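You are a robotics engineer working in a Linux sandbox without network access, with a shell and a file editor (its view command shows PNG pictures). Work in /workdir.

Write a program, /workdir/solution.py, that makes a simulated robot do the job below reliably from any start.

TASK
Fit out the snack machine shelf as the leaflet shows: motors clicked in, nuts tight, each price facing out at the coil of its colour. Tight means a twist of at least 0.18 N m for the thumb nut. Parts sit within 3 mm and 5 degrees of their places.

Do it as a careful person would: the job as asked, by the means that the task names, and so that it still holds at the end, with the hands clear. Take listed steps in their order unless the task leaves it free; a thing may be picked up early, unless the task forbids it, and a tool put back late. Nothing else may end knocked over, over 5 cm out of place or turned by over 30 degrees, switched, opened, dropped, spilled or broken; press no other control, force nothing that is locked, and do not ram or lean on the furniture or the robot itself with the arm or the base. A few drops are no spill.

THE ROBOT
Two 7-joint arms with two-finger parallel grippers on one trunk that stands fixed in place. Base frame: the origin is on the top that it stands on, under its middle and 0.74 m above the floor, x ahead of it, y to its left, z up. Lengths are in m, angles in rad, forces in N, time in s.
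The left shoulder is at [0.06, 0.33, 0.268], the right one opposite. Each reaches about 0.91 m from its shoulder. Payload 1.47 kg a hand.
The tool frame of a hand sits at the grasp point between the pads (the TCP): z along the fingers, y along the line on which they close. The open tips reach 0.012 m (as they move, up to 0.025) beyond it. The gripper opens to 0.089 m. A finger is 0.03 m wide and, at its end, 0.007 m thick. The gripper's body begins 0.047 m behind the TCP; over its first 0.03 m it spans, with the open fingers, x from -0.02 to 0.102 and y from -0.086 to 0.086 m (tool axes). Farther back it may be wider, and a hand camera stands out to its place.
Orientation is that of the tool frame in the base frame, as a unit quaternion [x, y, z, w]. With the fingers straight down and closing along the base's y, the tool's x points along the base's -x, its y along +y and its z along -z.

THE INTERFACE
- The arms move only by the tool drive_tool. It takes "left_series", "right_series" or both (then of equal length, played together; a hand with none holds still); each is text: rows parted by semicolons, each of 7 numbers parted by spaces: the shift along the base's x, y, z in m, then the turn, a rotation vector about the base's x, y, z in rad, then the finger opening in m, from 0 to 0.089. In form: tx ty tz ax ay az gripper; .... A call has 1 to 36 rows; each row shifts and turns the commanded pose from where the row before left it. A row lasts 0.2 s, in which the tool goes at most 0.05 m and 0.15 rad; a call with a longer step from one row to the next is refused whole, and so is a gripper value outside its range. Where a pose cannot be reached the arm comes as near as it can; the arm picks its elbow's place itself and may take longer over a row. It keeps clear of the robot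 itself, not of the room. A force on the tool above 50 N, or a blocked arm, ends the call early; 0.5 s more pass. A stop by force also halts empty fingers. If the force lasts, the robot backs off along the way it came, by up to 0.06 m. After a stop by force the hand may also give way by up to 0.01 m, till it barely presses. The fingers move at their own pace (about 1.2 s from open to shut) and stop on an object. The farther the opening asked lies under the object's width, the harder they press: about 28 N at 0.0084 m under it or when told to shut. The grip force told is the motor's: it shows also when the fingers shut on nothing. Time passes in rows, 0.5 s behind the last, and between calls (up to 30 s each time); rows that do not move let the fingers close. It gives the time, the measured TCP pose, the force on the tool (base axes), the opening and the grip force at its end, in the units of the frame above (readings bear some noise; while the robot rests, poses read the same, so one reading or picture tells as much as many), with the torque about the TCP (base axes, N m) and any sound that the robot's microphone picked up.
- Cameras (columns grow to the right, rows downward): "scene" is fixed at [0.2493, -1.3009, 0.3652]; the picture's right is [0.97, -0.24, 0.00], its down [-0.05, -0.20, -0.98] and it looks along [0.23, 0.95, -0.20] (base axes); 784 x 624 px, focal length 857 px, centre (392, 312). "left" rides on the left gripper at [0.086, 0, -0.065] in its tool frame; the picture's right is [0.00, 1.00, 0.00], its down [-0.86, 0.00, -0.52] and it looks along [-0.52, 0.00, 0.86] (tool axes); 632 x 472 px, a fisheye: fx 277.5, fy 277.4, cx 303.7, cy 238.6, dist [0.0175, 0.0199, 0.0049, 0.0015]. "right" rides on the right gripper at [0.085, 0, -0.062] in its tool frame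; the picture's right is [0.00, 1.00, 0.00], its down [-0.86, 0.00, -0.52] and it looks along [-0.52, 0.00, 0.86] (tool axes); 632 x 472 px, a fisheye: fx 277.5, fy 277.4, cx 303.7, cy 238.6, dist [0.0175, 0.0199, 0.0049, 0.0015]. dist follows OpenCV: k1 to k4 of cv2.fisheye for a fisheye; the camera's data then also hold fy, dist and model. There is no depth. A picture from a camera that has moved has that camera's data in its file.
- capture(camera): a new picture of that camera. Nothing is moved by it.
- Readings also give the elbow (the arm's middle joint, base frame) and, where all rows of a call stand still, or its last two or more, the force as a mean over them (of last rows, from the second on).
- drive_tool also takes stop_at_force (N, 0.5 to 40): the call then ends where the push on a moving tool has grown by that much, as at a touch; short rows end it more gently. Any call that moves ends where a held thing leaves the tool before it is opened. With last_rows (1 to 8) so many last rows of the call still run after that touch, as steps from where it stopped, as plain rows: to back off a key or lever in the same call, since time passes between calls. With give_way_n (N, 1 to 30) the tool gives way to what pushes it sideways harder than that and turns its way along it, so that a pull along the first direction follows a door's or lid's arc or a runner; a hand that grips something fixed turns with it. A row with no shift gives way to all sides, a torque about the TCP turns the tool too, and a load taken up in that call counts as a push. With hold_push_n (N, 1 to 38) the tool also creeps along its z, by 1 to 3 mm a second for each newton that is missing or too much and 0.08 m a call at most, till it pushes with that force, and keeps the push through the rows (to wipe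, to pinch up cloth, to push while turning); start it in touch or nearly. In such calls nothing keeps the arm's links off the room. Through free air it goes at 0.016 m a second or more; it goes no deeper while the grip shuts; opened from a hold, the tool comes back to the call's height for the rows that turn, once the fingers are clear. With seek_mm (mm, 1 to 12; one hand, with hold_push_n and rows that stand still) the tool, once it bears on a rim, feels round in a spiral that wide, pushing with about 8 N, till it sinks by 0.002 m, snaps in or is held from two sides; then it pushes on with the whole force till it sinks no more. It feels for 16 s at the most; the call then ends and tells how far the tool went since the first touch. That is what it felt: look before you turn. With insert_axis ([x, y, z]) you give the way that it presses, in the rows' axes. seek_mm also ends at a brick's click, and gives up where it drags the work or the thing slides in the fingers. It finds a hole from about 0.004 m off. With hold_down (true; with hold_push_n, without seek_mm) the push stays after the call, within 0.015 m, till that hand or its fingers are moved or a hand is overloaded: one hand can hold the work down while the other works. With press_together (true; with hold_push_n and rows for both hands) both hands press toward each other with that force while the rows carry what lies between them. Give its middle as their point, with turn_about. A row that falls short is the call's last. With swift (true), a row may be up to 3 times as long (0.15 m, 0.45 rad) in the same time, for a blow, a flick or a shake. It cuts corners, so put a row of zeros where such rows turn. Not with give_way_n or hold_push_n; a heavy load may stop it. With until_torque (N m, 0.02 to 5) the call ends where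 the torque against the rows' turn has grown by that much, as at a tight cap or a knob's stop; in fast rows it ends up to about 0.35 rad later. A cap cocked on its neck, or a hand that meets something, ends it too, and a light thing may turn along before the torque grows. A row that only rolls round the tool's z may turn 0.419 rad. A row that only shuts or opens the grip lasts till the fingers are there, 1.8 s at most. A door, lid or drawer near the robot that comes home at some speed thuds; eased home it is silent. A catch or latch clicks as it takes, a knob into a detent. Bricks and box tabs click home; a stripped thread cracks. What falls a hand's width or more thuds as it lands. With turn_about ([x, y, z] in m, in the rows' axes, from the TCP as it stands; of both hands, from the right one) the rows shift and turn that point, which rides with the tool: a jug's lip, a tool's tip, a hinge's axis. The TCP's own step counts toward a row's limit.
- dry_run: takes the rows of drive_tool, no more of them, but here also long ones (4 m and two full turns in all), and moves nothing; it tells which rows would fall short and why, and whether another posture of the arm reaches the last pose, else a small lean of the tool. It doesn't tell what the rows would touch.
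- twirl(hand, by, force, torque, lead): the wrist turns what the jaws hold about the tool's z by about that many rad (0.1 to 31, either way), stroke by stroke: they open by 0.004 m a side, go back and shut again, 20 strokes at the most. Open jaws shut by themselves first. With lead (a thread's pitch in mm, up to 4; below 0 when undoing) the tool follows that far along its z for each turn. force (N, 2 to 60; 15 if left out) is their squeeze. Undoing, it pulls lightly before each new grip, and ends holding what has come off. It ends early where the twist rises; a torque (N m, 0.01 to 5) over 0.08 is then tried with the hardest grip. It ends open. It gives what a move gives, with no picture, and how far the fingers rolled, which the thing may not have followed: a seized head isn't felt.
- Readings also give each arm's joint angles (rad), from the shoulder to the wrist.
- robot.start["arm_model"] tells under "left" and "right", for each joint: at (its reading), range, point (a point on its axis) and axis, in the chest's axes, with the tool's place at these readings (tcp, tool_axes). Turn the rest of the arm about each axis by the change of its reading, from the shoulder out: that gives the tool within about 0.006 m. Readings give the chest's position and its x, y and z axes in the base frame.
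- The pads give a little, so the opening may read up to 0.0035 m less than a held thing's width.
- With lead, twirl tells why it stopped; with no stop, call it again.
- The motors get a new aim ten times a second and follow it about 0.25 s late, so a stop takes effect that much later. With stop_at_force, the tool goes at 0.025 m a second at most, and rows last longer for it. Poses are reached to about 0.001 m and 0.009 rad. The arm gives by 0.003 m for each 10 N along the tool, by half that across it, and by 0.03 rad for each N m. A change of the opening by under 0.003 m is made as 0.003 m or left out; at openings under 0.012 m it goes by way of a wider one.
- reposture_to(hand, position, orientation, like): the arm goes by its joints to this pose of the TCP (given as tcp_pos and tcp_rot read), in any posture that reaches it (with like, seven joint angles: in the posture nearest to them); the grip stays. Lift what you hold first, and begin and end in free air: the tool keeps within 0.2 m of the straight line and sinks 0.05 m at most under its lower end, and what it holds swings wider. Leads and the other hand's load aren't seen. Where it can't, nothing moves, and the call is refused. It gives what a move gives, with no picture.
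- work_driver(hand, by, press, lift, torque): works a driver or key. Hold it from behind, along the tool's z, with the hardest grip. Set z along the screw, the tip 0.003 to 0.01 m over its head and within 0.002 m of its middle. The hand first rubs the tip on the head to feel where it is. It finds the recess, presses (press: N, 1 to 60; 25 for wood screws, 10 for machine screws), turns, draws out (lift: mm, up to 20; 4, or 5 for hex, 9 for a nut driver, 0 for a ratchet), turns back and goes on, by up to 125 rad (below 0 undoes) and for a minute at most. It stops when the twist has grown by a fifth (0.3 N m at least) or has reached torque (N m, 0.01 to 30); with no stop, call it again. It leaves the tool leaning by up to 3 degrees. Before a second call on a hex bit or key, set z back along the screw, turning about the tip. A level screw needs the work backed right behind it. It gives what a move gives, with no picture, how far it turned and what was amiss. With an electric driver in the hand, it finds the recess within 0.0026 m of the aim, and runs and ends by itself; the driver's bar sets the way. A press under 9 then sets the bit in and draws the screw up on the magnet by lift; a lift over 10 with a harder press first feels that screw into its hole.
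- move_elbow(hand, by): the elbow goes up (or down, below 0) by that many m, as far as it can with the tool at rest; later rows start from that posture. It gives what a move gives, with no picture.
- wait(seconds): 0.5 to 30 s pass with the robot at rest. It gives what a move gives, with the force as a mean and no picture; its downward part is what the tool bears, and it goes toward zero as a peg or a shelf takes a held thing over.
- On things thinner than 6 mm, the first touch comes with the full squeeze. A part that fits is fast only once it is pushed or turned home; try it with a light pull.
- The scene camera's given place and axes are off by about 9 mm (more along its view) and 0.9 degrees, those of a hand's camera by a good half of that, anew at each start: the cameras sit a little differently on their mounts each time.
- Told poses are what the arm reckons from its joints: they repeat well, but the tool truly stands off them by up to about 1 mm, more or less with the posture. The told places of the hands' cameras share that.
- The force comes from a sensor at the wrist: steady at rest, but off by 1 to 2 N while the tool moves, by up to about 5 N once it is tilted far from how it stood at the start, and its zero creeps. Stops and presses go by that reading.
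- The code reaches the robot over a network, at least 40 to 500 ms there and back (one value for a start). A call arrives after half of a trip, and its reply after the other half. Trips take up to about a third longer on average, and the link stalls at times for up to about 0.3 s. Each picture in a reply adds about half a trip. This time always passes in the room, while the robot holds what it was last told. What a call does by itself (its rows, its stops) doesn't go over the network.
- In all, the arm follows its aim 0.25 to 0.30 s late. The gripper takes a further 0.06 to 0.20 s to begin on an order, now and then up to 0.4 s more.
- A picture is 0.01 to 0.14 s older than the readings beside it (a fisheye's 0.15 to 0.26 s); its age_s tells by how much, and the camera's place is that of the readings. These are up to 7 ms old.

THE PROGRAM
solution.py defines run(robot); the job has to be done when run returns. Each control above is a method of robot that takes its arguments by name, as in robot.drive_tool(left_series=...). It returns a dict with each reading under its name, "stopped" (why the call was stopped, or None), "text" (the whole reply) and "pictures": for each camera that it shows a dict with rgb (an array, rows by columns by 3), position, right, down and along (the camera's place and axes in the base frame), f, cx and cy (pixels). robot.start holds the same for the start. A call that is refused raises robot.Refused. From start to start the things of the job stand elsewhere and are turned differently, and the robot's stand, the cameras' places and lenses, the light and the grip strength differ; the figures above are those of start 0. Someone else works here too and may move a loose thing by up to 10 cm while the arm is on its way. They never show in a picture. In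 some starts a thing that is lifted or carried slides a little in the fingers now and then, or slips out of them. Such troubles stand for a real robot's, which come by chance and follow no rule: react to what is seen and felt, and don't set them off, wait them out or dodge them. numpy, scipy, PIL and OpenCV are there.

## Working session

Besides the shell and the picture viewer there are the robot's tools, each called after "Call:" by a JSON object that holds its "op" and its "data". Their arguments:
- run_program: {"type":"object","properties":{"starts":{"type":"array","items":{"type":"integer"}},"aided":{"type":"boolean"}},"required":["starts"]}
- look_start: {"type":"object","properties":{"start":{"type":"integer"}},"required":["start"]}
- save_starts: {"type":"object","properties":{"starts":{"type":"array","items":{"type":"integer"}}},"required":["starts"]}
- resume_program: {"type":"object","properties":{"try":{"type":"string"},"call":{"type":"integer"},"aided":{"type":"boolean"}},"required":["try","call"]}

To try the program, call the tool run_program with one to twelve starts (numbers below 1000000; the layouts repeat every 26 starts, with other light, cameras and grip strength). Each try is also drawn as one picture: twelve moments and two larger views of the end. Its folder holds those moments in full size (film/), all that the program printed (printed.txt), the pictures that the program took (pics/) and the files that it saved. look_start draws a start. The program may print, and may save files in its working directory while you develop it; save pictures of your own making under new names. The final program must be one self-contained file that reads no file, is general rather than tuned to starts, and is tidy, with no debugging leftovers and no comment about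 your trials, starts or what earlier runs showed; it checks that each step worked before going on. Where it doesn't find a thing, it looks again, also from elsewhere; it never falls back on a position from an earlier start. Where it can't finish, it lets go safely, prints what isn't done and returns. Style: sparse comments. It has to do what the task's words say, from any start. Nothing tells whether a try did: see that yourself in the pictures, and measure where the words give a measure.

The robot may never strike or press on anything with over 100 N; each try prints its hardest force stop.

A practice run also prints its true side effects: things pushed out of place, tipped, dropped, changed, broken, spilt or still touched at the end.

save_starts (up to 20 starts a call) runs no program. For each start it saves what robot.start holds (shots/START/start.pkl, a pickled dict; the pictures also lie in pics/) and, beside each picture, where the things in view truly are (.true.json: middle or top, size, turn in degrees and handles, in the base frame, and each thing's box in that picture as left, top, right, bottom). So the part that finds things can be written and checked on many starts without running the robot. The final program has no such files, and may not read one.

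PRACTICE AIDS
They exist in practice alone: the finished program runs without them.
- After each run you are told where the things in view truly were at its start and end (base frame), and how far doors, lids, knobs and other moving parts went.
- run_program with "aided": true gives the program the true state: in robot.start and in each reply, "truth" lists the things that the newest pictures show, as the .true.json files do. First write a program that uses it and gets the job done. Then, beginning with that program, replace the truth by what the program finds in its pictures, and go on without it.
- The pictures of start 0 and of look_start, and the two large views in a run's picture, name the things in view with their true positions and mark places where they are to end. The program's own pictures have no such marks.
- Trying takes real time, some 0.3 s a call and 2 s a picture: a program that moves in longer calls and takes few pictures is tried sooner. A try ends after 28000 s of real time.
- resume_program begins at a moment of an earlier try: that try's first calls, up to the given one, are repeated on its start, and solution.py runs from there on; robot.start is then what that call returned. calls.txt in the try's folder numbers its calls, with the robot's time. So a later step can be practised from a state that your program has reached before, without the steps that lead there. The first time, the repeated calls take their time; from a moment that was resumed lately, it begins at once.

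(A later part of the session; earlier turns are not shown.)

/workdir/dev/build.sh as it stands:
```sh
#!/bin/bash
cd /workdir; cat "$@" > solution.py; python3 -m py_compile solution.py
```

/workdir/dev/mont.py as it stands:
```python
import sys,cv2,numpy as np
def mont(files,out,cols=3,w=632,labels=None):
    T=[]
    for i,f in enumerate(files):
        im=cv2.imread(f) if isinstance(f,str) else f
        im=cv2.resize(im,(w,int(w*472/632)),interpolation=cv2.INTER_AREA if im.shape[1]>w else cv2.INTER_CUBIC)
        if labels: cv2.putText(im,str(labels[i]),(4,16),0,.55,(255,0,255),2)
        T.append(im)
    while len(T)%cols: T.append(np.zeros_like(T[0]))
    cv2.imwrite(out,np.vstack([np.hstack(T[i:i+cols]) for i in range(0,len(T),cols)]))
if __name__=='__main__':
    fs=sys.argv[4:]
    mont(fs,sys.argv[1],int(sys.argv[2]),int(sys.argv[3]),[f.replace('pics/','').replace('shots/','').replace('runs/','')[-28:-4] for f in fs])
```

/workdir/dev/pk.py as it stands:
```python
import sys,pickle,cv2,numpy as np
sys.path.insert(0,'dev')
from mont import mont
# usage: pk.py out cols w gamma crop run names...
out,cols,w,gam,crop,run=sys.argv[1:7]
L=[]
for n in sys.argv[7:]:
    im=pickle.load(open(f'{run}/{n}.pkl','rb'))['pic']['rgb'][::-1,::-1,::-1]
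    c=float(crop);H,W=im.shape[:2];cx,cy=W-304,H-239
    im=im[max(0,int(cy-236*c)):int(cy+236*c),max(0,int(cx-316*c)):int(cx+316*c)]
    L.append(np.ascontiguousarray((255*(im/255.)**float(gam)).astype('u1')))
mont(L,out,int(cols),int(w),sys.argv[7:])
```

```bash
cd /workdir; cat > dev/kin0.py <<'E'
import pickle,numpy as np
from scipy.spatial.transform import Rotation as Rot
np.set_printoptions(precision=4,suppress=True,linewidth=150)
for s in (0,8):
  d=pickle.load(open(f'shots/{s}/start.pkl','rb'))
  for h in('left','right'):
    m=d['arm_model'][h]
    P=np.array(m['point']);W=np.array(m['axis']);q=-np.array(m['at'])
    R=np.eye(3);t=np.zeros(3);P0=[];W0=[]
    for i in range(7):
        P0.append(R@P[i]+t);W0.append(R@W[i])
        r=Rot.from_rotvec(W[i]/np.linalg.norm(W[i])*q[i]).as_matrix()
        t=R@(P[i]-r@P[i])+t;R=R@r
    print(s,h);print(np.c_[P0,W0]);print(R@m['tcp']+t,(R@np.array(m['tool_axes']).T).ravel())
E
python3 dev/kin0.py; python3 - <<'E'
import pickle,numpy as np
from scipy.spatial.transform import Rotation as Rot
np.set_printoptions(precision=4,suppress=True,linewidth=150)
for s in range(0,26,3):
  d=pickle.load(open(f'/workdir/shots/{s}/start.pkl','rb'))
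  for h in('left','right'):
    p=d['pictures'][h];R=Rot.from_quat(d[h+'_tcp_rot']).as_matrix()
    print(s,h,R.T@(p['position']-d[h+'_tcp_pos']),R.T@p['along'],p['f'],p['cx'],p['cy'],p['dist'],p['rgb'].shape,d[h+'_opening'])
E
```

```text
0 left
[[ 0.06    0.33    0.      0.      0.     -1.    ]
 [ 0.06    0.33    0.      0.      1.      0.    ]
 [ 0.06    0.33    0.293  -0.0001  0.     -1.    ]
 [ 0.1125  0.33    0.293   0.      1.      0.    ]
 [ 0.035   0.33    0.6355 -0.0001 -0.     -1.    ]
 [ 0.035   0.33    0.6355  0.0001  1.      0.    ]
 [-0.0409  0.33    0.7324 -0.0001  0.     -1.    ]]
[-0.0409  0.3299  0.8822] [-1.     -0.0001  0.0001  0.0001 -1.     -0.      0.0001 -0.      1.    ]
0 right
[[ 0.06   -0.33    0.      0.      0.      1.    ]
 [ 0.06   -0.33    0.      0.      1.      0.    ]
 [ 0.06   -0.33    0.293   0.0001  0.      0.9999]
 [ 0.1125 -0.33    0.293   0.0001  1.      0.    ]
 [ 0.035  -0.33    0.6355  0.0001  0.      1.    ]
 [ 0.035  -0.33    0.6355  0.0002  1.      0.0001]
 [-0.0409 -0.33    0.7325  0.     -0.0001  1.    ]]
[-0.041  -0.33    0.8823] [-1.     -0.0002  0.      0.0002 -1.     -0.0001  0.     -0.0001  1.    ]
8 left
[[ 0.06    0.33    0.      0.      0.     -1.    ]
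 [ 0.06    0.33    0.     -0.      1.      0.    ]
 [ 0.06    0.33    0.293   0.0001  0.     -1.    ]
 [ 0.1125  0.33    0.293  -0.0001  1.     -0.0001]
 [ 0.0349  0.33    0.6355  0.     -0.     -1.    ]
 [ 0.0349  0.33    0.6355 -0.0001  1.     -0.0001]
 [-0.0411  0.33    0.7326  0.0001 -0.0001 -1.    ]]
[-0.0411  0.3301  0.8824] [-1.     -0.     -0.0001  0.     -1.      0.0001 -0.0001  0.0001  1.    ]
8 right
[[ 0.06   -0.33    0.      0.      0.      1.    ]
 [ 0.06   -0.33    0.     -0.0001  1.      0.    ]
 [ 0.06   -0.33    0.293  -0.0001 -0.      1.0001]
 [ 0.1125 -0.33    0.293  -0.0001  1.     -0.    ]
 [ 0.0351 -0.33    0.6355  0.     -0.      1.    ]
 [ 0.0351 -0.33    0.6355 -0.0002  1.      0.    ]
 [-0.0409 -0.3301  0.7325 -0.      0.      1.    ]]
[-0.0409 -0.3301  0.8823] [-1.      0.0002 -0.     -0.0002 -1.      0.     -0.      0.      1.    ]
0 left [ 0.0862  0.0003 -0.0652] [-0.5172  0.0002  0.8559] 277.5 303.7 238.6 [0.0175 0.0199 0.0049 0.0015] (472, 632, 3) 0.0888
0 right [ 0.0842 -0.0006 -0.0629] [-0.5168  0.0003  0.8561] 277.5 303.7 238.6 [0.0175 0.0199 0.0049 0.0015] (472, 632, 3) 0.0888
3 left [ 0.0866  0.0004 -0.0649] [-0.5179  0.0002  0.8555] 277.5 303.7 238.6 [0.0175 0.0199 0.0049 0.0015] (472, 632, 3) 0.0888
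3 right [ 0.0859  0.0002 -0.0651] [-0.5188  0.0002  0.855 ] 277.5 303.7 238.6 [0.0175 0.0199 0.0049 0.0015] (472, 632, 3) 0.0888
6 left [ 0.0861 -0.0004 -0.0648] [-0.5167 -0.0001  0.8561] 277.5 303.7 238.6 [0.0175 0.0199 0.0049 0.0015] (472, 632, 3) 0.0888
6 right [ 0.0868 -0.0004 -0.0652] [-0.5164  0.0001  0.8564] 277.5 303.7 238.6 [0.0175 0.0199 0.0049 0.0015] (472, 632, 3) 0.0888
9 left [ 0.0864  0.0007 -0.0653] [-0.516   0.001   0.8566] 277.5 303.7 238.6 [0.0175 0.0199 0.0049 0.0015] (472, 632, 3) 0.0888
9 right [ 0.0855 -0.0003 -0.0658] [-0.5164  0.0021  0.8564] 277.5 303.7 238.6 [0.0175 0.0199 0.0049 0.0015] (472, 632, 3) 0.0888
12 left [ 0.0861 -0.0001 -0.0649] [-0.5168 -0.001   0.8561] 277.5 303.7 238.6 [0.0175 0.0199 0.0049 0.0015] (472, 632, 3) 0.0887
12 right [ 0.0865 -0.0006 -0.0652] [-0.5173 -0.0012  0.8559] 277.5 303.7 238.6 [0.0175 0.0199 0.0049 0.0015] (472, 632, 3) 0.0887
15 left [ 0.0869 -0.0004 -0.0648] [-0.5165  0.0001  0.8562] 277.5 303.7 238.6 [0.0175 0.0199 0.0049 0.0015] (472, 632, 3) 0.0887
15 right [ 0.0867  0.0003 -0.0654] [-0.5168  0.001   0.856 ] 277.5 303.7 238.6 [0.0175 0.0199 0.0049 0.0015] (472, 632, 3) 0.0887
18 left [ 0.0862  0.0006 -0.0649] [-0.5178  0.0004  0.8555] 277.5 303.7 238.6 [0.0175 0.0199 0.0049 0.0015] (472, 632, 3) 0.0888
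18 right [ 0.0858 -0.0003 -0.0651] [-0.519   0.0016  0.8547] 277.5 303.7 238.6 [0.0175 0.0199 0.0049 0.0015] (472, 632, 3) 0.0888
21 left [ 0.086 -0.    -0.065] [-0.5176  0.0004  0.8555] 277.5 303.7 238.6 [0.0175 0.0199 0.0049 0.0015] (472, 632, 3) 0.0888
21 right [ 0.0863 -0.0005 -0.0655] [-0.5176  0.0012  0.8557] 277.5 303.7 238.6 [0.0175 0.0199 0.0049 0.0015] (472, 632, 3) 0.0888
24 left [ 0.0862  0.0002 -0.065 ] [-0.517  -0.0004  0.856 ] 277.5 303.7 238.6 [0.0175 0.0199 0.0049 0.0015] (472, 632, 3) 0.0888
24 right [ 0.0862 -0.0004 -0.065 ] [-0.5168  0.0006  0.8562] 277.5 303.7 238.6 [0.0175 0.0199 0.0049 0.0015] (472, 632, 3) 0.0888
```

```bash
cd /workdir; python3 - <<'E'
import pickle,numpy as np,glob
from scipy.spatial.transform import Rotation as Rot
np.set_printoptions(precision=4,suppress=True,linewidth=150)
for f in sorted(glob.glob('runs/005_start2/*.pkl'))[:14]:
    D=pickle.load(open(f,'rb'));d=D['last'];p=D['pic'];h='right'
    R=Rot.from_quat(d[h+'_tcp_rot']).as_matrix()
    print(f[16:],R.T@(p['position']-d[h+'_tcp_pos']),R.T@p['along'],R.T@p['right'],d[h+'_tcp_pos'],d['pictures'] if 'pictures' in d else '',p['age_s'])
E
for i in 0 7 12 13 18; do echo shots/$i/pics/000_right.png; done > /dev/null; python3 dev/mont.py v/a.png 3 600 shots/{7,14,17,18,22,20}/pics/000_scene.png
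```

```text
backL.pkl [ 0.0864 -0.0006 -0.0651] [-0.518   0.0003  0.8554] [0.0008 1.     0.0001] [0.4926, -0.1758, 0.11]  0.167
backR.pkl [ 0.0864 -0.0006 -0.0652] [-0.5171 -0.0011  0.8559] [0.0001 1.     0.0014] [0.483, -0.2749, 0.1095]  0.167
backlow.pkl [ 0.0863 -0.0007 -0.0652] [-0.5167  0.0004  0.8561] [ 0.0001  1.     -0.0004] [0.4609, -0.2227, 0.0671]  0.179
backlowR.pkl [ 0.0859 -0.0005 -0.0653] [-0.5172 -0.0004  0.8559] [0.0007 1.     0.0009] [0.4558, -0.2833, 0.0673]  0.164
front.pkl [ 0.0863 -0.0007 -0.065 ] [-0.5166  0.0002  0.8562] [0.0008 1.0001 0.0002] [0.2973, -0.2053, 0.0724]  0.178
frontR.pkl [ 0.0865 -0.0003 -0.0652] [-0.5167 -0.001   0.8561] [-0.0003  1.      0.001 ] [0.3052, -0.2572, 0.0594]  0.183
frontin.pkl [ 0.0865  0.0002 -0.0653] [-0.516   0.0008  0.8566] [-0.0003  1.     -0.0011] [0.2674, -0.2272, 0.0775]  0.171
frontlow.pkl [ 0.0863 -0.0006 -0.0651] [-0.5185 -0.0005  0.8551] [-0.0002  1.      0.0004] [0.2714, -0.2332, 0.1595]  0.188
o10.pkl [ 0.0862 -0.0007 -0.0654] [-0.5165  0.0003  0.8563] [0.0004 1.     0.0001] [0.1852, -0.442, 0.1336]  0.175
o11.pkl [ 0.0861 -0.0004 -0.0654] [-0.5161 -0.001   0.8565] [-0.0018  1.      0.0001] [0.3052, -0.4011, 0.0944]  0.169
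o12.pkl [ 0.0863 -0.0006 -0.0653] [-0.5172  0.0007  0.8558] [ 0.0004  1.     -0.0004] [0.5373, -0.4017, 0.0852]  0.166
o13.pkl [ 0.0863 -0.0006 -0.0654] [-0.5178  0.0002  0.8555] [ 0.0002  1.     -0.0002] [0.2807, -0.6542, 0.0727]  0.186
o14.pkl [ 0.0863 -0.0004 -0.0653] [-0.5158 -0.0001  0.8567] [-0.0005  1.     -0.0001] [0.3264, -0.5973, 0.0728]  0.162
o8.pkl [ 0.0863 -0.0006 -0.0654] [-0.5173  0.0001  0.8558] [-0.0007  1.     -0.0006] [0.3382, -0.4991, 0.0857]  0.163
```

View /workdir/v/a.png

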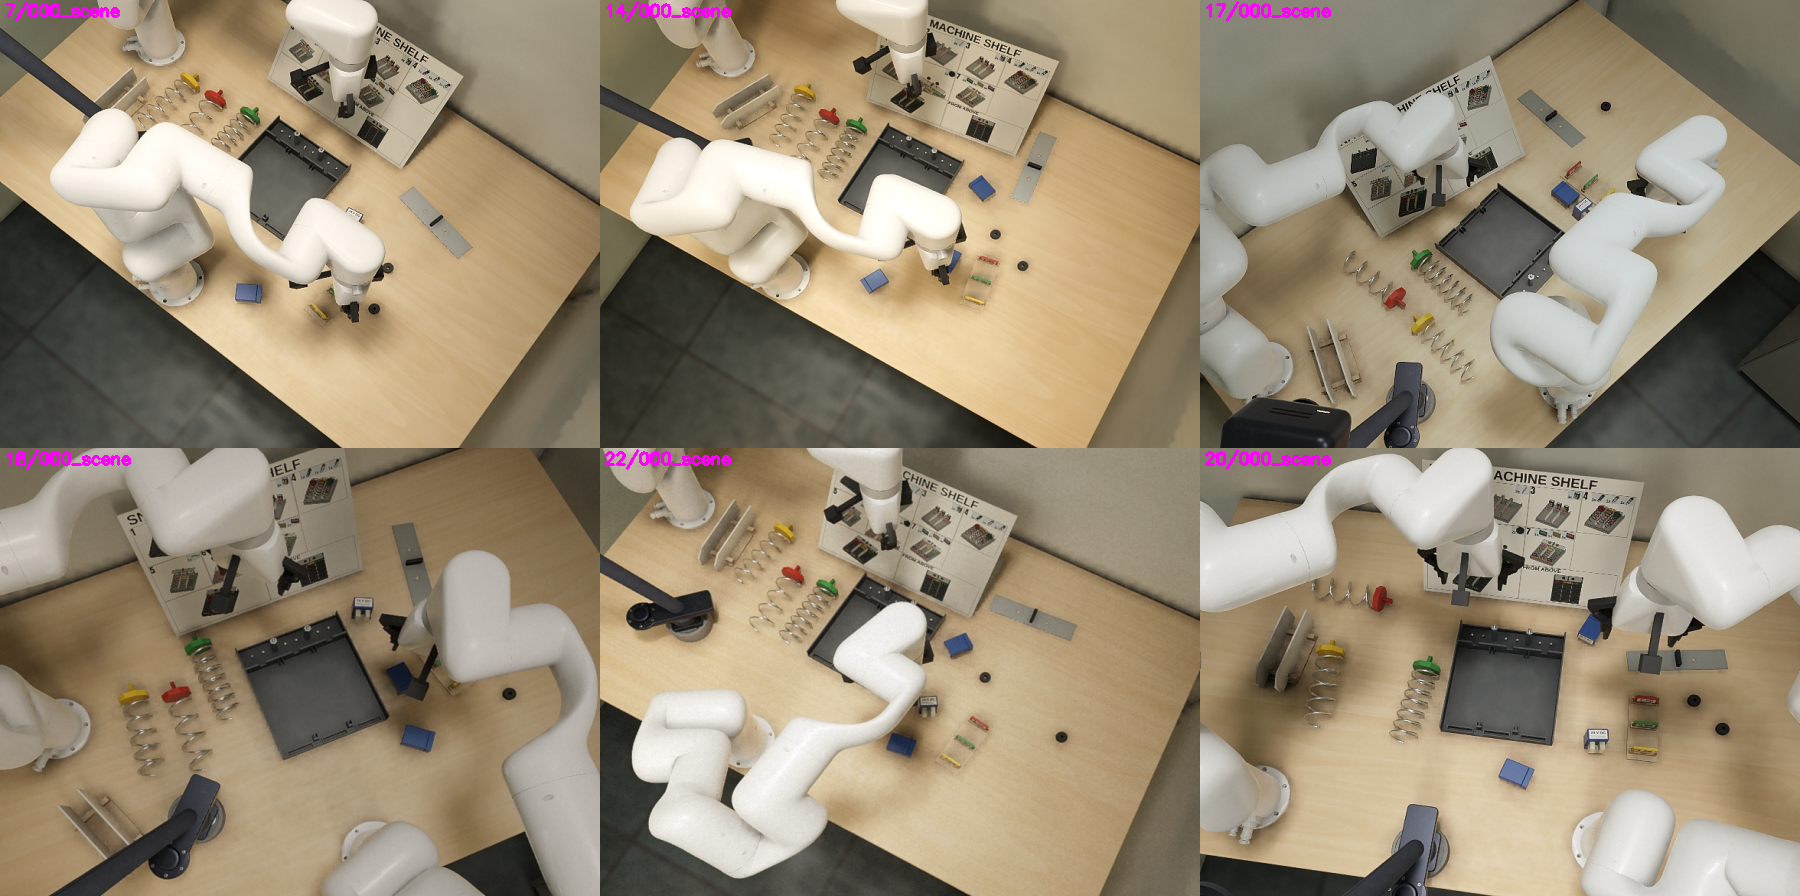

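```bash
cd /workdir; mkdir -p src; cat > src/a_math.py <<'E'
"""Fit out the snack machine shelf: dividers, motors, coils, cover, thumb nuts, price tags."""
import itertools

import cv2
import numpy as np
from scipy.spatial import ConvexHull
from scipy.spatial.transform import Rotation

MM = 0.001
X, Y, Z = np.eye(3)


# ---------------------------------------------------------------- frames

def frame(rotation=np.eye(3), origin=(0, 0, 0)):
    T = np.eye(4)
    T[:3, :3] = rotation
    T[:3, 3] = origin
    return T


def shift(x=0.0, y=0.0, z=0.0):
    return frame(origin=(x, y, z))


def turn(axis, angle):
    return frame(Rotation.from_rotvec(np.asarray(axis, float) * angle).as_matrix())


def twist(v):
    return frame(Rotation.from_rotvec(v[3:]).as_matrix(), v[:3])


def untwist(T):
    return np.r_[T[:3, 3], Rotation.from_matrix(T[:3, :3]).as_rotvec()]


def inv(T):
    return frame(T[:3, :3].T, -T[:3, :3].T @ T[:3, 3])


def carry(T, points):
    return np.asarray(points, float) @ T[:3, :3].T + T[:3, 3]


def moved(T, by):
    return shift(*by) @ T


def unit(v):
    v = np.asarray(v, float)
    return v / np.maximum(np.linalg.norm(v, axis=-1, keepdims=True), 1e-12)


def norm(v):
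    return np.linalg.norm(v, axis=-1)


def wrap(angle):
    return (angle + np.pi) % (2 * np.pi) - np.pi


def heading(T):
    return np.arctan2(T[1, 0], T[0, 0])


def planar(x, y, yaw):
    return shift(x, y) @ turn(Z, yaw)


def hanging(position, yaw, lean=0.0):
    """Tool pose with the fingers down; the camera is on the side that yaw points to and rises with lean."""
    return shift(*position) @ turn(Z, yaw) @ turn(X, np.pi) @ turn(Y, lean)

E
cat > src/c_kin.py <<'E'

# ---------------------------------------------------------------- arm kinematics

def spin(axis, angles):
    K = np.cross(np.eye(3), axis)
    return np.eye(3) + np.sin(angles)[:, None, None] * K + (1 - np.cos(angles))[:, None, None] * (K @ K)


class Chain:
    def __init__(self, model, chest):
        self.at = np.array(model['at'])
        self.range = np.array(model['range'])
        self.points = carry(chest, model['point'])
        self.axes = unit(model['axis']) @ chest[:3, :3].T
        self.tool = chest @ frame(Rotation.from_matrix(np.array(model['tool_axes']).T).as_matrix(), model['tcp'])
        self.shoulder = self.points[0]
        self.sense = np.sign(self.axes[0, 2])

    def forward(self, q):
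        q = np.atleast_2d(q) - self.at
        R, t = np.tile(np.eye(3), (len(q), 1, 1)), np.zeros((len(q), 3))
        points, axes = [], []
        for i in range(7):
            points.append(R @ self.points[i] + t)
            axes.append(R @ self.axes[i])
            R = R @ spin(self.axes[i], q[:, i])
            t = points[-1] - R @ self.points[i]
        T = np.tile(np.eye(4), (len(q), 1, 1))
        T[:, :3, :3] = R @ self.tool[:3, :3]
        T[:, :3, 3] = R @ self.tool[:3, 3] + t
        return T, np.stack(points, 1), np.stack(axes, 1)

    def settle(self, goals, q, rounds=30):
        """Newton steps toward the goals with the elbow's swing (third joint) held."""
        q, free = np.array(q, float), [0, 1, 3, 4, 5, 6]
        for _ in range(rounds):
            T, points, axes = self.forward(q)
            swing = Rotation.from_matrix(goals[:, :3, :3] @ T[:, :3, :3].transpose(0, 2, 1)).as_rotvec()
            error = np.c_[goals[:, :3, 3] - T[:, :3, 3], 0.2 * swing]
            miss = norm(error)
            if miss.max() < 1e-5:
                break
            J = np.concatenate([np.cross(axes, T[:, None, :3, 3] - points), 0.2 * axes], 2)[:, free]
            step = np.linalg.solve(J @ J.transpose(0, 2, 1) + 1e-4 * np.eye(6), J @ error[..., None])[..., 0]
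            q[:, free] += step / np.maximum(1, np.abs(step).max(1, keepdims=True) / 0.4)
        return q, miss < 5e-4

    def seeds(self, goals, swing, wrist):
        reach = goals[:, :3, 3] - 0.2 * goals[:, :3, 2] - self.shoulder
        azimuth = np.arctan2(reach[:, 1], reach[:, 0])
        far = np.clip(np.hypot(reach[:, 0], reach[:, 1]), 0.2, 0.75)
        q = np.zeros((len(goals), 7))
        q[:, 0] = self.sense * azimuth - swing * 0.8
        q[:, 1], q[:, 2], q[:, 3] = 2.6 * far - 1.15, swing, 3.4 - 2.6 * far
        q[:, 4], q[:, 5] = wrist, 1.0
        rest = self.forward(q)[0][:, :3, :3].transpose(0, 2, 1) @ goals[:, :3, :3]
        q[:, 6] = self.sense * np.arctan2(rest[:, 1, 0] - rest[:, 0, 1], rest[:, 0, 0] + rest[:, 1, 1])
        return q

    def room(self, q):
        return np.minimum(q - self.range[:, 0], self.range[:, 1] - q)

E
cat > dev/e4.py <<'E'
import pickle
class Dev:
    def __init__(s,robot):
        s.r=robot; s.last=dict(robot.start)
        chest=frame(np.array(robot.start['chest axes']).T,robot.start['chest position'])
        s.ch={h:Chain(robot.start['arm_model'][h],chest) for h in('left','right')}
        s.g={h:.089 for h in s.ch}
    def T(s,h): return frame(Rotation.from_quat(s.last[h+'_tcp_rot']).as_matrix(),s.last[h+'_tcp_pos'])
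    def q(s,h): return np.array(s.last[h+'_joint angles'])
    def ik(s,h,G):
        c=s.ch[h]; sw=np.array([0,.4,-.4,.8,-.8,1.2,-1.2]);Gs=np.tile(G,(len(sw),1,1))
        q,ok=c.settle(Gs,c.seeds(Gs,sw,0)); q[:,[0,4,6]]=wrap(q[:,[0,4,6]])
        r=c.room(q).min(1); cost=sw**2+.1*q[:,4]**2+10*np.maximum(0,.4-r)**2+1e3*((r<0)|~ok)
        i=cost.argmin()
        if cost[i]>100: print('no ik',G[:3,3]); return None
        return q[i]
    def rep(s,h,G):
        q=s.ik(h,G); t0=s.last['time']
        if q is None: return False
        try: d=s.r.reposture_to(hand=h,position=G[:3,3].tolist(),orientation=Rotation.from_matrix(G[:3,:3]).as_quat().tolist(),like=q.tolist())
        except s.r.Refused as e: print('refused',e,q.round(2)); return False
        s.last.update(d); print('rep',h,'%.1fs'%(d['time']-t0),d['stopped'],'q',q.round(2),'dq',(s.q(h)-q).round(2),'err',(untwist(inv(G)@s.T(h))*1000).round(1)); return True
    def rows(s,h,rows,**k):
        d=s.r.drive_tool(**{h+'_series':';'.join(' '.join('%.5f'%v for v in r) for r in rows)},**k); s.last.update(d); s.g[h]=rows[-1][6]; return d
    def go(s,h,G,g=None,**k):
        T=s.T(h); dp=G[:3,3]-T[:3,3]; dr=Rotation.from_matrix(G[:3,:3]@T[:3,:3].T).as_rotvec(); g=s.g[h] if g is None else g
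        n=int(max(1,np.ceil(norm(dp)/.03),np.ceil(norm(dr)/.12))); q0=s.q(h)
        d=s.rows(h,[[*dp/n,*dr/n,g]]*n,**k); print('go',h,d['stopped'],'q',s.q(h).round(2),'err',(untwist(inv(G)@s.T(h))*1000).round(1)); return d
    def grip(s,h,g): return s.rows(h,[[0]*6+[g]])
    def cap(s,h,name):
        s.last.update(s.r.wait(seconds=.5)); d=s.r.capture(camera=h)
        pickle.dump(dict(pic=d['pictures'][h],hand=h,truth=d.get('truth'),last={k:v for k,v in s.last.items() if k not in('pictures','arm_model')}),open(name+'.pkl','wb'))
        return d
MOUNT=frame(np.array([[0,1,0],[-.856,0,-.517],[-.517,0,.856]]).T,(.086,0,-.065))
MOUNT[:3,:3]=Rotation.from_matrix(MOUNT[:3,:3]).as_matrix()
def aim(pt,yaw,lean,dist):
    T=hanging((0,0,0),yaw,lean); C=T@MOUNT
    return moved(T,np.array(pt)-C[:3,2]*dist-C[:3,3])
E
cat > dev/e4r.py <<'E'
def run(robot):
    np.set_printoptions(suppress=True,linewidth=200)
    b=Dev(robot); T=robot.start['truth']
    t=[t for t in T if 'shelf' in t['name']][0]
    S=planar(*t['centre'][:2],np.radians(t['yaw']))
    park={'left':hanging((.32,.45,.33),0),'right':hanging((.32,-.5,.33),0)}
    b.rep('left',park['left'])
    for h in('right','left'):
        for i,(pt,yaw,lean,dist) in enumerate([((0,0,.02),180,-.2,.3),((0,.05,.02),95,0,.22),((0,.05,.02),-95,0,.22),((0,-.05,.02),0,0,.24),((0,-.09,.02),60,-.3,.2),((0,.08,.02),-130,.2,.2),((0,.08,.02),130,-.3,.2),((0,-.1,.02),-70,.1,.17)]):
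            G=aim(carry(S,pt),np.radians(yaw),lean,dist)
            if b.rep(h,moved(G,(0,0,.08))):
                b.go(h,G); b.cap(h,'cal_%s%d'%(h,i)); b.go(h,moved(G,(0,0,.08)))
        if h=='right':
            for k in range(3): d=b.rows(h,[[0]*6+[.089]]); print(d['right_tcp_pos'],d['right_tcp_rot'],d['right_joint angles'])
            for k in range(5): d=b.rows(h,[[.0003,0,0,0,0,.002,.089]]); print(d['right_tcp_pos'],d['right_tcp_rot'],d['right_joint angles'])
            print(d['text'])
            print(robot.dry_run(right_series='0 0 -0.05 0 0 0 0.089; -0.3 -0.2 0 0 0 0 0.089'))
        b.rep(h,park[h])
    # the left camera looks at the right gripper
    P=np.array([.36,-.12,.2])
    for j,yaw in enumerate((-np.pi/2,0,np.pi/2+.3)):
        b.rep('right',hanging(P,yaw))
        G=aim(P+[0,0,.04],np.pi/2,.85,.27 if j==2 else .21)
        b.rep('left',G)
        for g in (.089,.058,.03,.012,0) if j<2 else (.089,):
            b.grip('right',g); b.cap('left','gr%d_%d'%(j,g*1000))
            if j==0: b.cap('right','own_%d'%(g*1000))
        b.grip('right',.089)
        b.rep('left',park['left'])
E
dev/build.sh src/a_math.py src/c_kin.py dev/e4.py dev/e4r.py; python3 - <<'E'
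import sys,pickle,time; sys.path.insert(0,'/workdir')
from solution import *
np.set_printoptions(suppress=True,precision=3,linewidth=200)
class R: start=pickle.load(open('/workdir/shots/20/start.pkl','rb'))
b=Dev(R)
for h in('left','right'):
    print(b.ch[h].forward(b.q(h))[0][0]-b.T(h)); 
    for y in (0,1,2,3,-2): t=time.time(); print(b.ik(h,hanging((.37,-.1,.1),y)),time.time()-t)
print(hanging((0,0,0),0,.3)); print(b.ik('left',aim((.36,-.12,.24),np.pi/2,.85,.21)),aim((.36,-.12,.24),np.pi/2,.85,.21))
E
```

```text
[[-0.     0.001  0.    -0.   ]
 [ 0.001  0.    -0.001 -0.   ]
 [-0.    -0.001  0.     0.   ]
 [ 0.     0.     0.     0.   ]]
[ 0.947  0.356  0.     1.968 -0.     0.818  0.946] 0.0032188892364501953
[ 0.947  0.356  0.     1.968 -0.     0.817  1.946] 0.0027527809143066406
[ 1.318  0.384 -0.4    1.965  0.199  0.83   2.809] 0.0027000904083251953
[ 0.947  0.356  0.     1.968 -0.     0.817 -2.337] 0.0025877952575683594
[ 0.947  0.356  0.     1.968 -0.     0.818 -1.054] 0.0026597976684570312
[[-0.     0.002  0.001  0.   ]
 [ 0.002  0.     0.001 -0.   ]
 [-0.001  0.001  0.     0.   ]
 [ 0.     0.     0.     0.   ]]
[ 0.639 -0.065  0.     2.524  0.     0.682  0.639] 0.00339508056640625
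[ 0.638 -0.065  0.     2.524  0.     0.682 -0.361] 0.0027923583984375
[ 0.638 -0.064  0.     2.524  0.     0.682 -1.361] 0.004288196563720703
[ 0.638 -0.064  0.     2.524  0.     0.682 -2.361] 0.0028955936431884766
[ 0.639 -0.064  0.     2.524  0.     0.682  2.639] 0.0025806427001953125
[[ 0.955  0.     0.296  0.   ]
 [ 0.    -1.    -0.     0.   ]
 [ 0.296  0.    -0.955  0.   ]
 [ 0.     0.     0.     1.   ]]
no ik [ 0.36  -0.191  0.333]
None [[ 0.     1.     0.     0.36 ]
 [ 0.66  -0.     0.751 -0.191]
 [ 0.751  0.    -0.66   0.333]
 [ 0.     0.     0.     1.   ]]
```

```bash
cd /workdir; sed -i 's/np.pi\/2,.85,/np.pi\/2,-.85,/; s/((0,0,.02),180,-.2,.3)/((0,0,.02),180,.2,.3)/; s/60,-.3,.2)/60,.4,.2)/; s/-130,.2,.2)/-130,-.2,.2)/; s/130,-.3,.2)/130,.3,.2)/' dev/e4r.py; dev/build.sh src/a_math.py src/c_kin.py dev/e4.py dev/e4r.py
```

```text
(no output)
```

Call:
{"op": "run_program", "data": {"starts": [20], "aided": true}}

```text
start 20: the program ran to its end; ended at 231 s after 147 calls; force stops 0; side effects: none; picture: runs/007_start20/film.png
truly, at the start (base frame, m): snack machine shelf middle [0.37, -0.1, 0.039], turned -90.0 degrees; lane divider middle [0.375, 0.38, 0.036], turned -96.0 degrees; lane divider middle [0.37, 0.337, 0.036], turned -96.0 degrees; red snack coil middle [0.535, 0.263, 0.028], turned 175.0 degrees; red price tag middle [0.365, -0.385, 0.021], turned -89.0 degrees; yellow snack coil middle [0.313, 0.259, 0.028], turned -86.0 degrees; yellow price tag middle [0.255, -0.387, 0.021], turned -89.0 degrees; green snack coil middle [0.304, 0.069, 0.028], turned -96.0 degrees; green price tag middle [0.31, -0.386, 0.021], turned -89.0 degrees; motor cover middle [0.477, -0.449, 0.011], turned -81.0 degrees;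 coil motor middle [0.171, -0.149, 0.02], turned 164.0 degrees; coil motor middle [0.258, -0.293, 0.029], turned -83.0 degrees; coil motor middle [0.516, -0.264, 0.02], turned -113.0 degrees; thumb nut middle [0.326, -0.54, 0.008], turned 70.0 degrees; thumb nut middle [0.382, -0.484, 0.008], turned 155.0 degrees; leaflet middle [0.674, -0.1, 0.133], turned -90.0 degrees
truly, at the end (base frame, m): snack machine shelf middle [0.37, -0.1, 0.039], turned -90.0 degrees; lane divider middle [0.375, 0.38, 0.036], turned -96.0 degrees; lane divider middle [0.37, 0.337, 0.036], turned -96.0 degrees; red snack coil middle [0.535, 0.263, 0.028], turned 175.0 degrees; red price tag middle [0.365, -0.385, 0.021], turned -89.0 degrees; yellow snack coil middle [0.313, 0.259, 0.028], turned -86.0 degrees; yellow price tag middle [0.255, -0.387, 0.021], turned -89.0 degrees; green snack coil middle [0.304, 0.069, 0.028], turned -96.0 degrees; green price tag middle [0.31, -0.386, 0.021], turned -89.0 degrees; motor cover middle [0.477, -0.449, 0.011], turned -81.0 degrees; coil motor middle [0.171, -0.149, 0.02], turned 164.0 degrees; coil motor middle [0.258, -0.293, 0.029], turned -83.0 degrees; coil motor middle [0.516, -0.264, 0.02], turned -113.0 degrees; thumb nut middle [0.326, -0.54, 0.008], turned 70.0 degrees; thumb nut middle [0.382, -0.484, 0.008], turned 155.0 degrees; leaflet middle [0.674, -0.1, 0.133], turned -90.0 degrees
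 0.32  0.04  1.69 -0.3   1.42  2.42] err [-0.2  0.   0.3  0.1 -2.   2.1]
rep left 5.1s None q [ 0.97  0.46  0.    1.51 -0.2   1.24 -1.23] dq [-0.03  0.    0.04 -0.   -0.02  0.01  0.01] err [-0.1 -0.   0.2 -2.9 -2.4 -0.4]
go left None q [ 0.93  0.54  0.04  1.62 -0.25  1.05 -1.17] err [-0.1  0.2 -0.4 -0.2  0.9 -1.5]
go left None q [ 0.92  0.46  0.06  1.51 -0.23  1.24 -1.21] err [ 0.1  0.4  0.5  1.7  1.9 -0.9]
rep left 5.6s None q [ 1.2   0.92 -0.8   0.9   0.53  1.81  2.87] dq [-0.03 -0.01  0.06 -0.   -0.05 -0.01  0.02] err [-0.3  0.1  0.2 -1.4  1.6  2. ]
go left None q [ 1.25  0.94 -0.75  1.1   0.52  1.6   2.85] err [-0.3 -0.7 -0.3 -1.5  1.9  2.8]
go left None q [ 1.18  0.9  -0.74  0.9   0.49  1.8   2.89] err [-0.   0.4  0.2  1.6  1.  -5.8]
rep left 4.4s None q [ 1.11 -0.    0.    2.22  0.01  0.83 -0.12] dq [ 0.08 -0.   -0.08  0.    0.   -0.   -0.  ] err [-0.1  0.1 -0.6 -3.2  0.  -1.4]
go left None q [ 1.18  0.14 -0.07  2.3   0.03  0.6  -0.13] err [ 0.3 -0.3  0.7  5.6 -1.3  0.7]
go left None q [ 1.16 -0.01 -0.05  2.22  0.02  0.83 -0.13] err [-0.4  0.2 -0.  -1.3  3.3  7.5]
rep left 2.7s None q [-0.43 -0.66  0.    2.32 -0.    1.48 -0.43] dq [ 0.  0. -0. -0.  0.  0. -0.] err [-0.1 -0.2  0.2 -4.   0.  -2. ]
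rep right 4.1s None q [ 0.61 -0.32  0.    2.45 -0.    1.01  2.18] dq [-0.02  0.    0.02 -0.    0.01  0.   -0.01] err [-0.3  0.1  0.  -2.8 -2.8  0. ]
rep left 3.2s None q [ 0.64 -0.38  0.    2.45  1.03  0.78  1.55] dq [-0.02  0.    0.02 -0.    0.    0.01 -0.  ] err [-0.1 -0.2  0.7  3.7  4.9  1.4]
rep left 3.3s None q [-0.43 -0.66  0.    2.32 -0.    1.48 -0.43] dq [-0. -0. -0.  0.  0.  0.  0.] err [-0.5 -0.1  0.1 -2.   0.  -4. ]
rep right 2.8s None q [ 0.61 -0.32  0.    2.45 -0.    1.01  0.61] dq [-0.  0. -0. -0.  0. -0. -0.] err [ 0.1  0.1 -0.1  0.   0.  -2. ]
rep left 3.3s None q [ 0.64 -0.38  0.    2.45  1.03  0.78  1.55] dq [-0.02 -0.    0.01 -0.    0.    0.    0.01] err [ 0.2 -0.2  0.2 -0.5  3.1 -4.4]
rep left 3.2s None q [-0.43 -0.66  0.    2.32 -0.    1.48 -0.43] dq [ 0.  0. -0. -0. -0.  0. -0.] err [-0.1 -0.4 -0.1  0.   0.   0. ]
rep right 3.2s None q [ 0.61 -0.32  0.    2.45 -0.    1.01 -1.26] dq [ 0.01  0.   -0.   -0.   -0.    0.    0.  ] err [ 0.4 -0.2 -0.1  0.   0.  -1. ]
rep left 3.1s None q [ 0.45 -0.5   0.    2.51  0.97  0.96  1.5 ] dq [ 0.01 -0.   -0.01 -0.   -0.01 -0.01  0.01] err [ 0.3  0.2  0.4 -1.7  1.8 -3.9]
rep left 3.2s None q [-0.43 -0.66  0.    2.32 -0.    1.48 -0.43] dq [-0.  0. -0. -0.  0.  0. -0.] err [-0.4 -0.4  0.1 -2.   0.   0. ]
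```

```bash
cd /workdir; sed -n 14,60p runs/007_start20/printed.txt | cut -c1-400 | grep -v "^right_wr\|^left_"; python3 dev/pk.py v/a.png 4 470 .6 .6 runs/007_start20 gr0_89 gr0_58 gr0_30 gr0_0 gr1_89 gr1_0 own_89 own_0;python3 dev/pk.py v/b.png 3 632 .7 1 runs/007_start20 gr1_89 gr2_89 own_30
```

```text
rep right 2.2s None q [ 0.71 -0.97  0.    2.97  0.18  0.77 -0.44] dq [-0. -0.  0.  0.  0. -0. -0.] err [-0.4 -0.4  0.6  1.2  3.6  4.1]
go right None q [ 0.78 -0.76 -0.03  3.12  0.24  0.4  -0.5 ] err [-0.5  0.1 -0.9 -1.4 -1.5 -4.5]
go right None q [ 0.71 -0.97  0.    2.96  0.18  0.78 -0.44] err [ 0.9  0.2 -0.8 -1.8 -3.3  2.7]
rep right 4.5s None q [ 0.47 -0.27  0.    2.46  0.11  0.77  2.67] dq [-0.04  0.01  0.04 -0.01  0.01  0.01 -0.01] err [ 0.  -0.6  0.3 -0.   5.6 -0.7]
go right None q [ 0.44 -0.11  0.04  2.57  0.18  0.51  2.6 ] err [ 0.3  0.5 -0.5 -3.9 -5.2 -1.2]
go right None q [ 0.41 -0.27  0.06  2.46  0.13  0.76  2.65] err [ 0.6  0.1 -0.1  6.8 -4.6 -2.2]
rep right 6.3s None q [ 0.37  0.04  0.    2.06  0.31  1.16 -2.04] dq [ 0.12  0.   -0.12 -0.    0.01  0.   -0.01] err [ 0.2  0.2 -0.5 -1.1  1.7  0.2]
go right None q [ 0.48  0.16 -0.1   2.16  0.37  0.96 -2.13] err [-0.5 -0.4  0.9  1.5  2.7  0.6]
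go right None q [ 0.47  0.04 -0.1   2.06  0.31  1.16 -2.04] err [ 0.2 -0.5 -0.1  1.5 -6.3  2.4]
rep right 5.8s None q [ 0.9  -0.44  0.    2.6  -0.1   1.04  2.18] dq [-0.07 -0.    0.06  0.    0.03 -0.01 -0.02] err [-0.1  0.2 -0.   5.1  1.5  0.6]
go right None q [ 0.81 -0.26  0.09  2.72 -0.09  0.75  2.18] err [-0.2 -0.4  0.7 -2.9 -2.8  1.9]
go right None q [ 0.85 -0.44  0.05  2.6  -0.07  1.04  2.15] err [ 0.7  0.4 -0.3 -1.2 -4.   2. ]
[0.2679, -0.095, 0.1802] [0.818, -0.574, 0.04, 0.029] [0.848, -0.442, 0.047, 2.599, -0.072, 1.037, 2.152]
[0.2679, -0.0951, 0.1802] [0.818, -0.574, 0.04, 0.029] [0.848, -0.442, 0.047, 2.599, -0.072, 1.037, 2.152]
[0.2679, -0.0951, 0.1802] [0.818, -0.574, 0.04, 0.029] [0.848, -0.442, 0.047, 2.599, -0.072, 1.037, 2.152]
[0.2679, -0.095, 0.1802] [0.82, -0.57, 0.04, 0.029] [0.85, -0.442, 0.047, 2.601, -0.072, 1.037, 2.145]
[0.2689, -0.0951, 0.1799] [0.82, -0.57, 0.04, 0.029] [0.848, -0.438, 0.045, 2.597, -0.073, 1.035, 2.143]
[0.2689, -0.095, 0.1799] [0.82, -0.57, 0.04, 0.029] [0.848, -0.44, 0.045, 2.597, -0.073, 1.035, 2.143]
[0.2689, -0.095, 0.1799] [0.82, -0.57, 0.04, 0.029] [0.848, -0.44, 0.045, 2.597, -0.073, 1.035, 2.143]
[0.2689, -0.095, 0.1799] [0.82, -0.57, 0.04, 0.029] [0.848, -0.44, 0.045, 2.597, -0.073, 1.035, 2.143]
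time: 77.9
right_tcp_pos: [0.2689, -0.095, 0.1799]
right_tcp_rot: [0.82, -0.57, 0.04, 0.029]
right_moment: [-0.01, -0.05, 0.0]
right_opening: 0.0888
right_grip_force: 0.1
right_joint angles: [0.848, -0.44, 0.045, 2.597, -0.073, 1.035, 2.143]
right_elbow: [0.0069, -0.3861, 0.5561]
right joints allow a turn about the tool's z of: [1.745, -6.109]
chest position: [0.0003, 0.0001, 0.2681]
chest axes: [[1.0, 0.0, 0.0], [0.0, 1.0, 0.0], [0.0, 0.0, 1.0]]
{'stopped': None, 'text': "right hand would fall short: row 2 (row 2: the arm would meet the robot's body; short by 0.155 m and 0.0 rad; no clear posture reaches the last pose from here)", 'right hand would fall short': "row 2 (row 2: the arm would meet the robot's body; short by 0.155 m and 0.0 rad; no clear posture reaches the last pose from here)", 'truth': [{'name': 'snack machine shelf', 'cen
rep right 4.3s None q [-0.58 -0.57  0.    2.27 -0.    1.45 -0.58] dq [-0.02  0.    0.01 -0.    0.01 -0.   -0.  ] err [ 0.3  0.4 -0.2  0.   2.   6. ]
rep left 3.0s None q [ 0.92  0.22  0.    1.54  0.16  1.5  -2.24] dq [-0.02  0.    0.03 -0.   -0.    0.    0.01] err [ 0.4 -0.4  0.1 -1.8  0.3 -2.2]
go left None q [ 0.88  0.24  0.04  1.74  0.16  1.28 -2.27] err [-0.6  0.4 -0.8  0.2  0.3 -2. ]
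go left None q [ 0.87  0.22  0.06  1.55  0.15  1.49 -2.23] err [-0.3 -0.3  0.4  4.  -3.6  0.4]
rep left 6.3s None q [ 0.85  0.23  0.    1.77 -0.    1.14  2.5 ] dq [ 0.04  0.   -0.05 -0.    0.02  0.   -0.01] err [-0.1  0.4  0.2  4.3 -1.2  1. ]
go left None q [ 0.88  0.31 -0.04  1.89  0.01  0.94  2.5 ] err [-0.5 -0.8 -0.4 -4.3  1.2  1. ]
```

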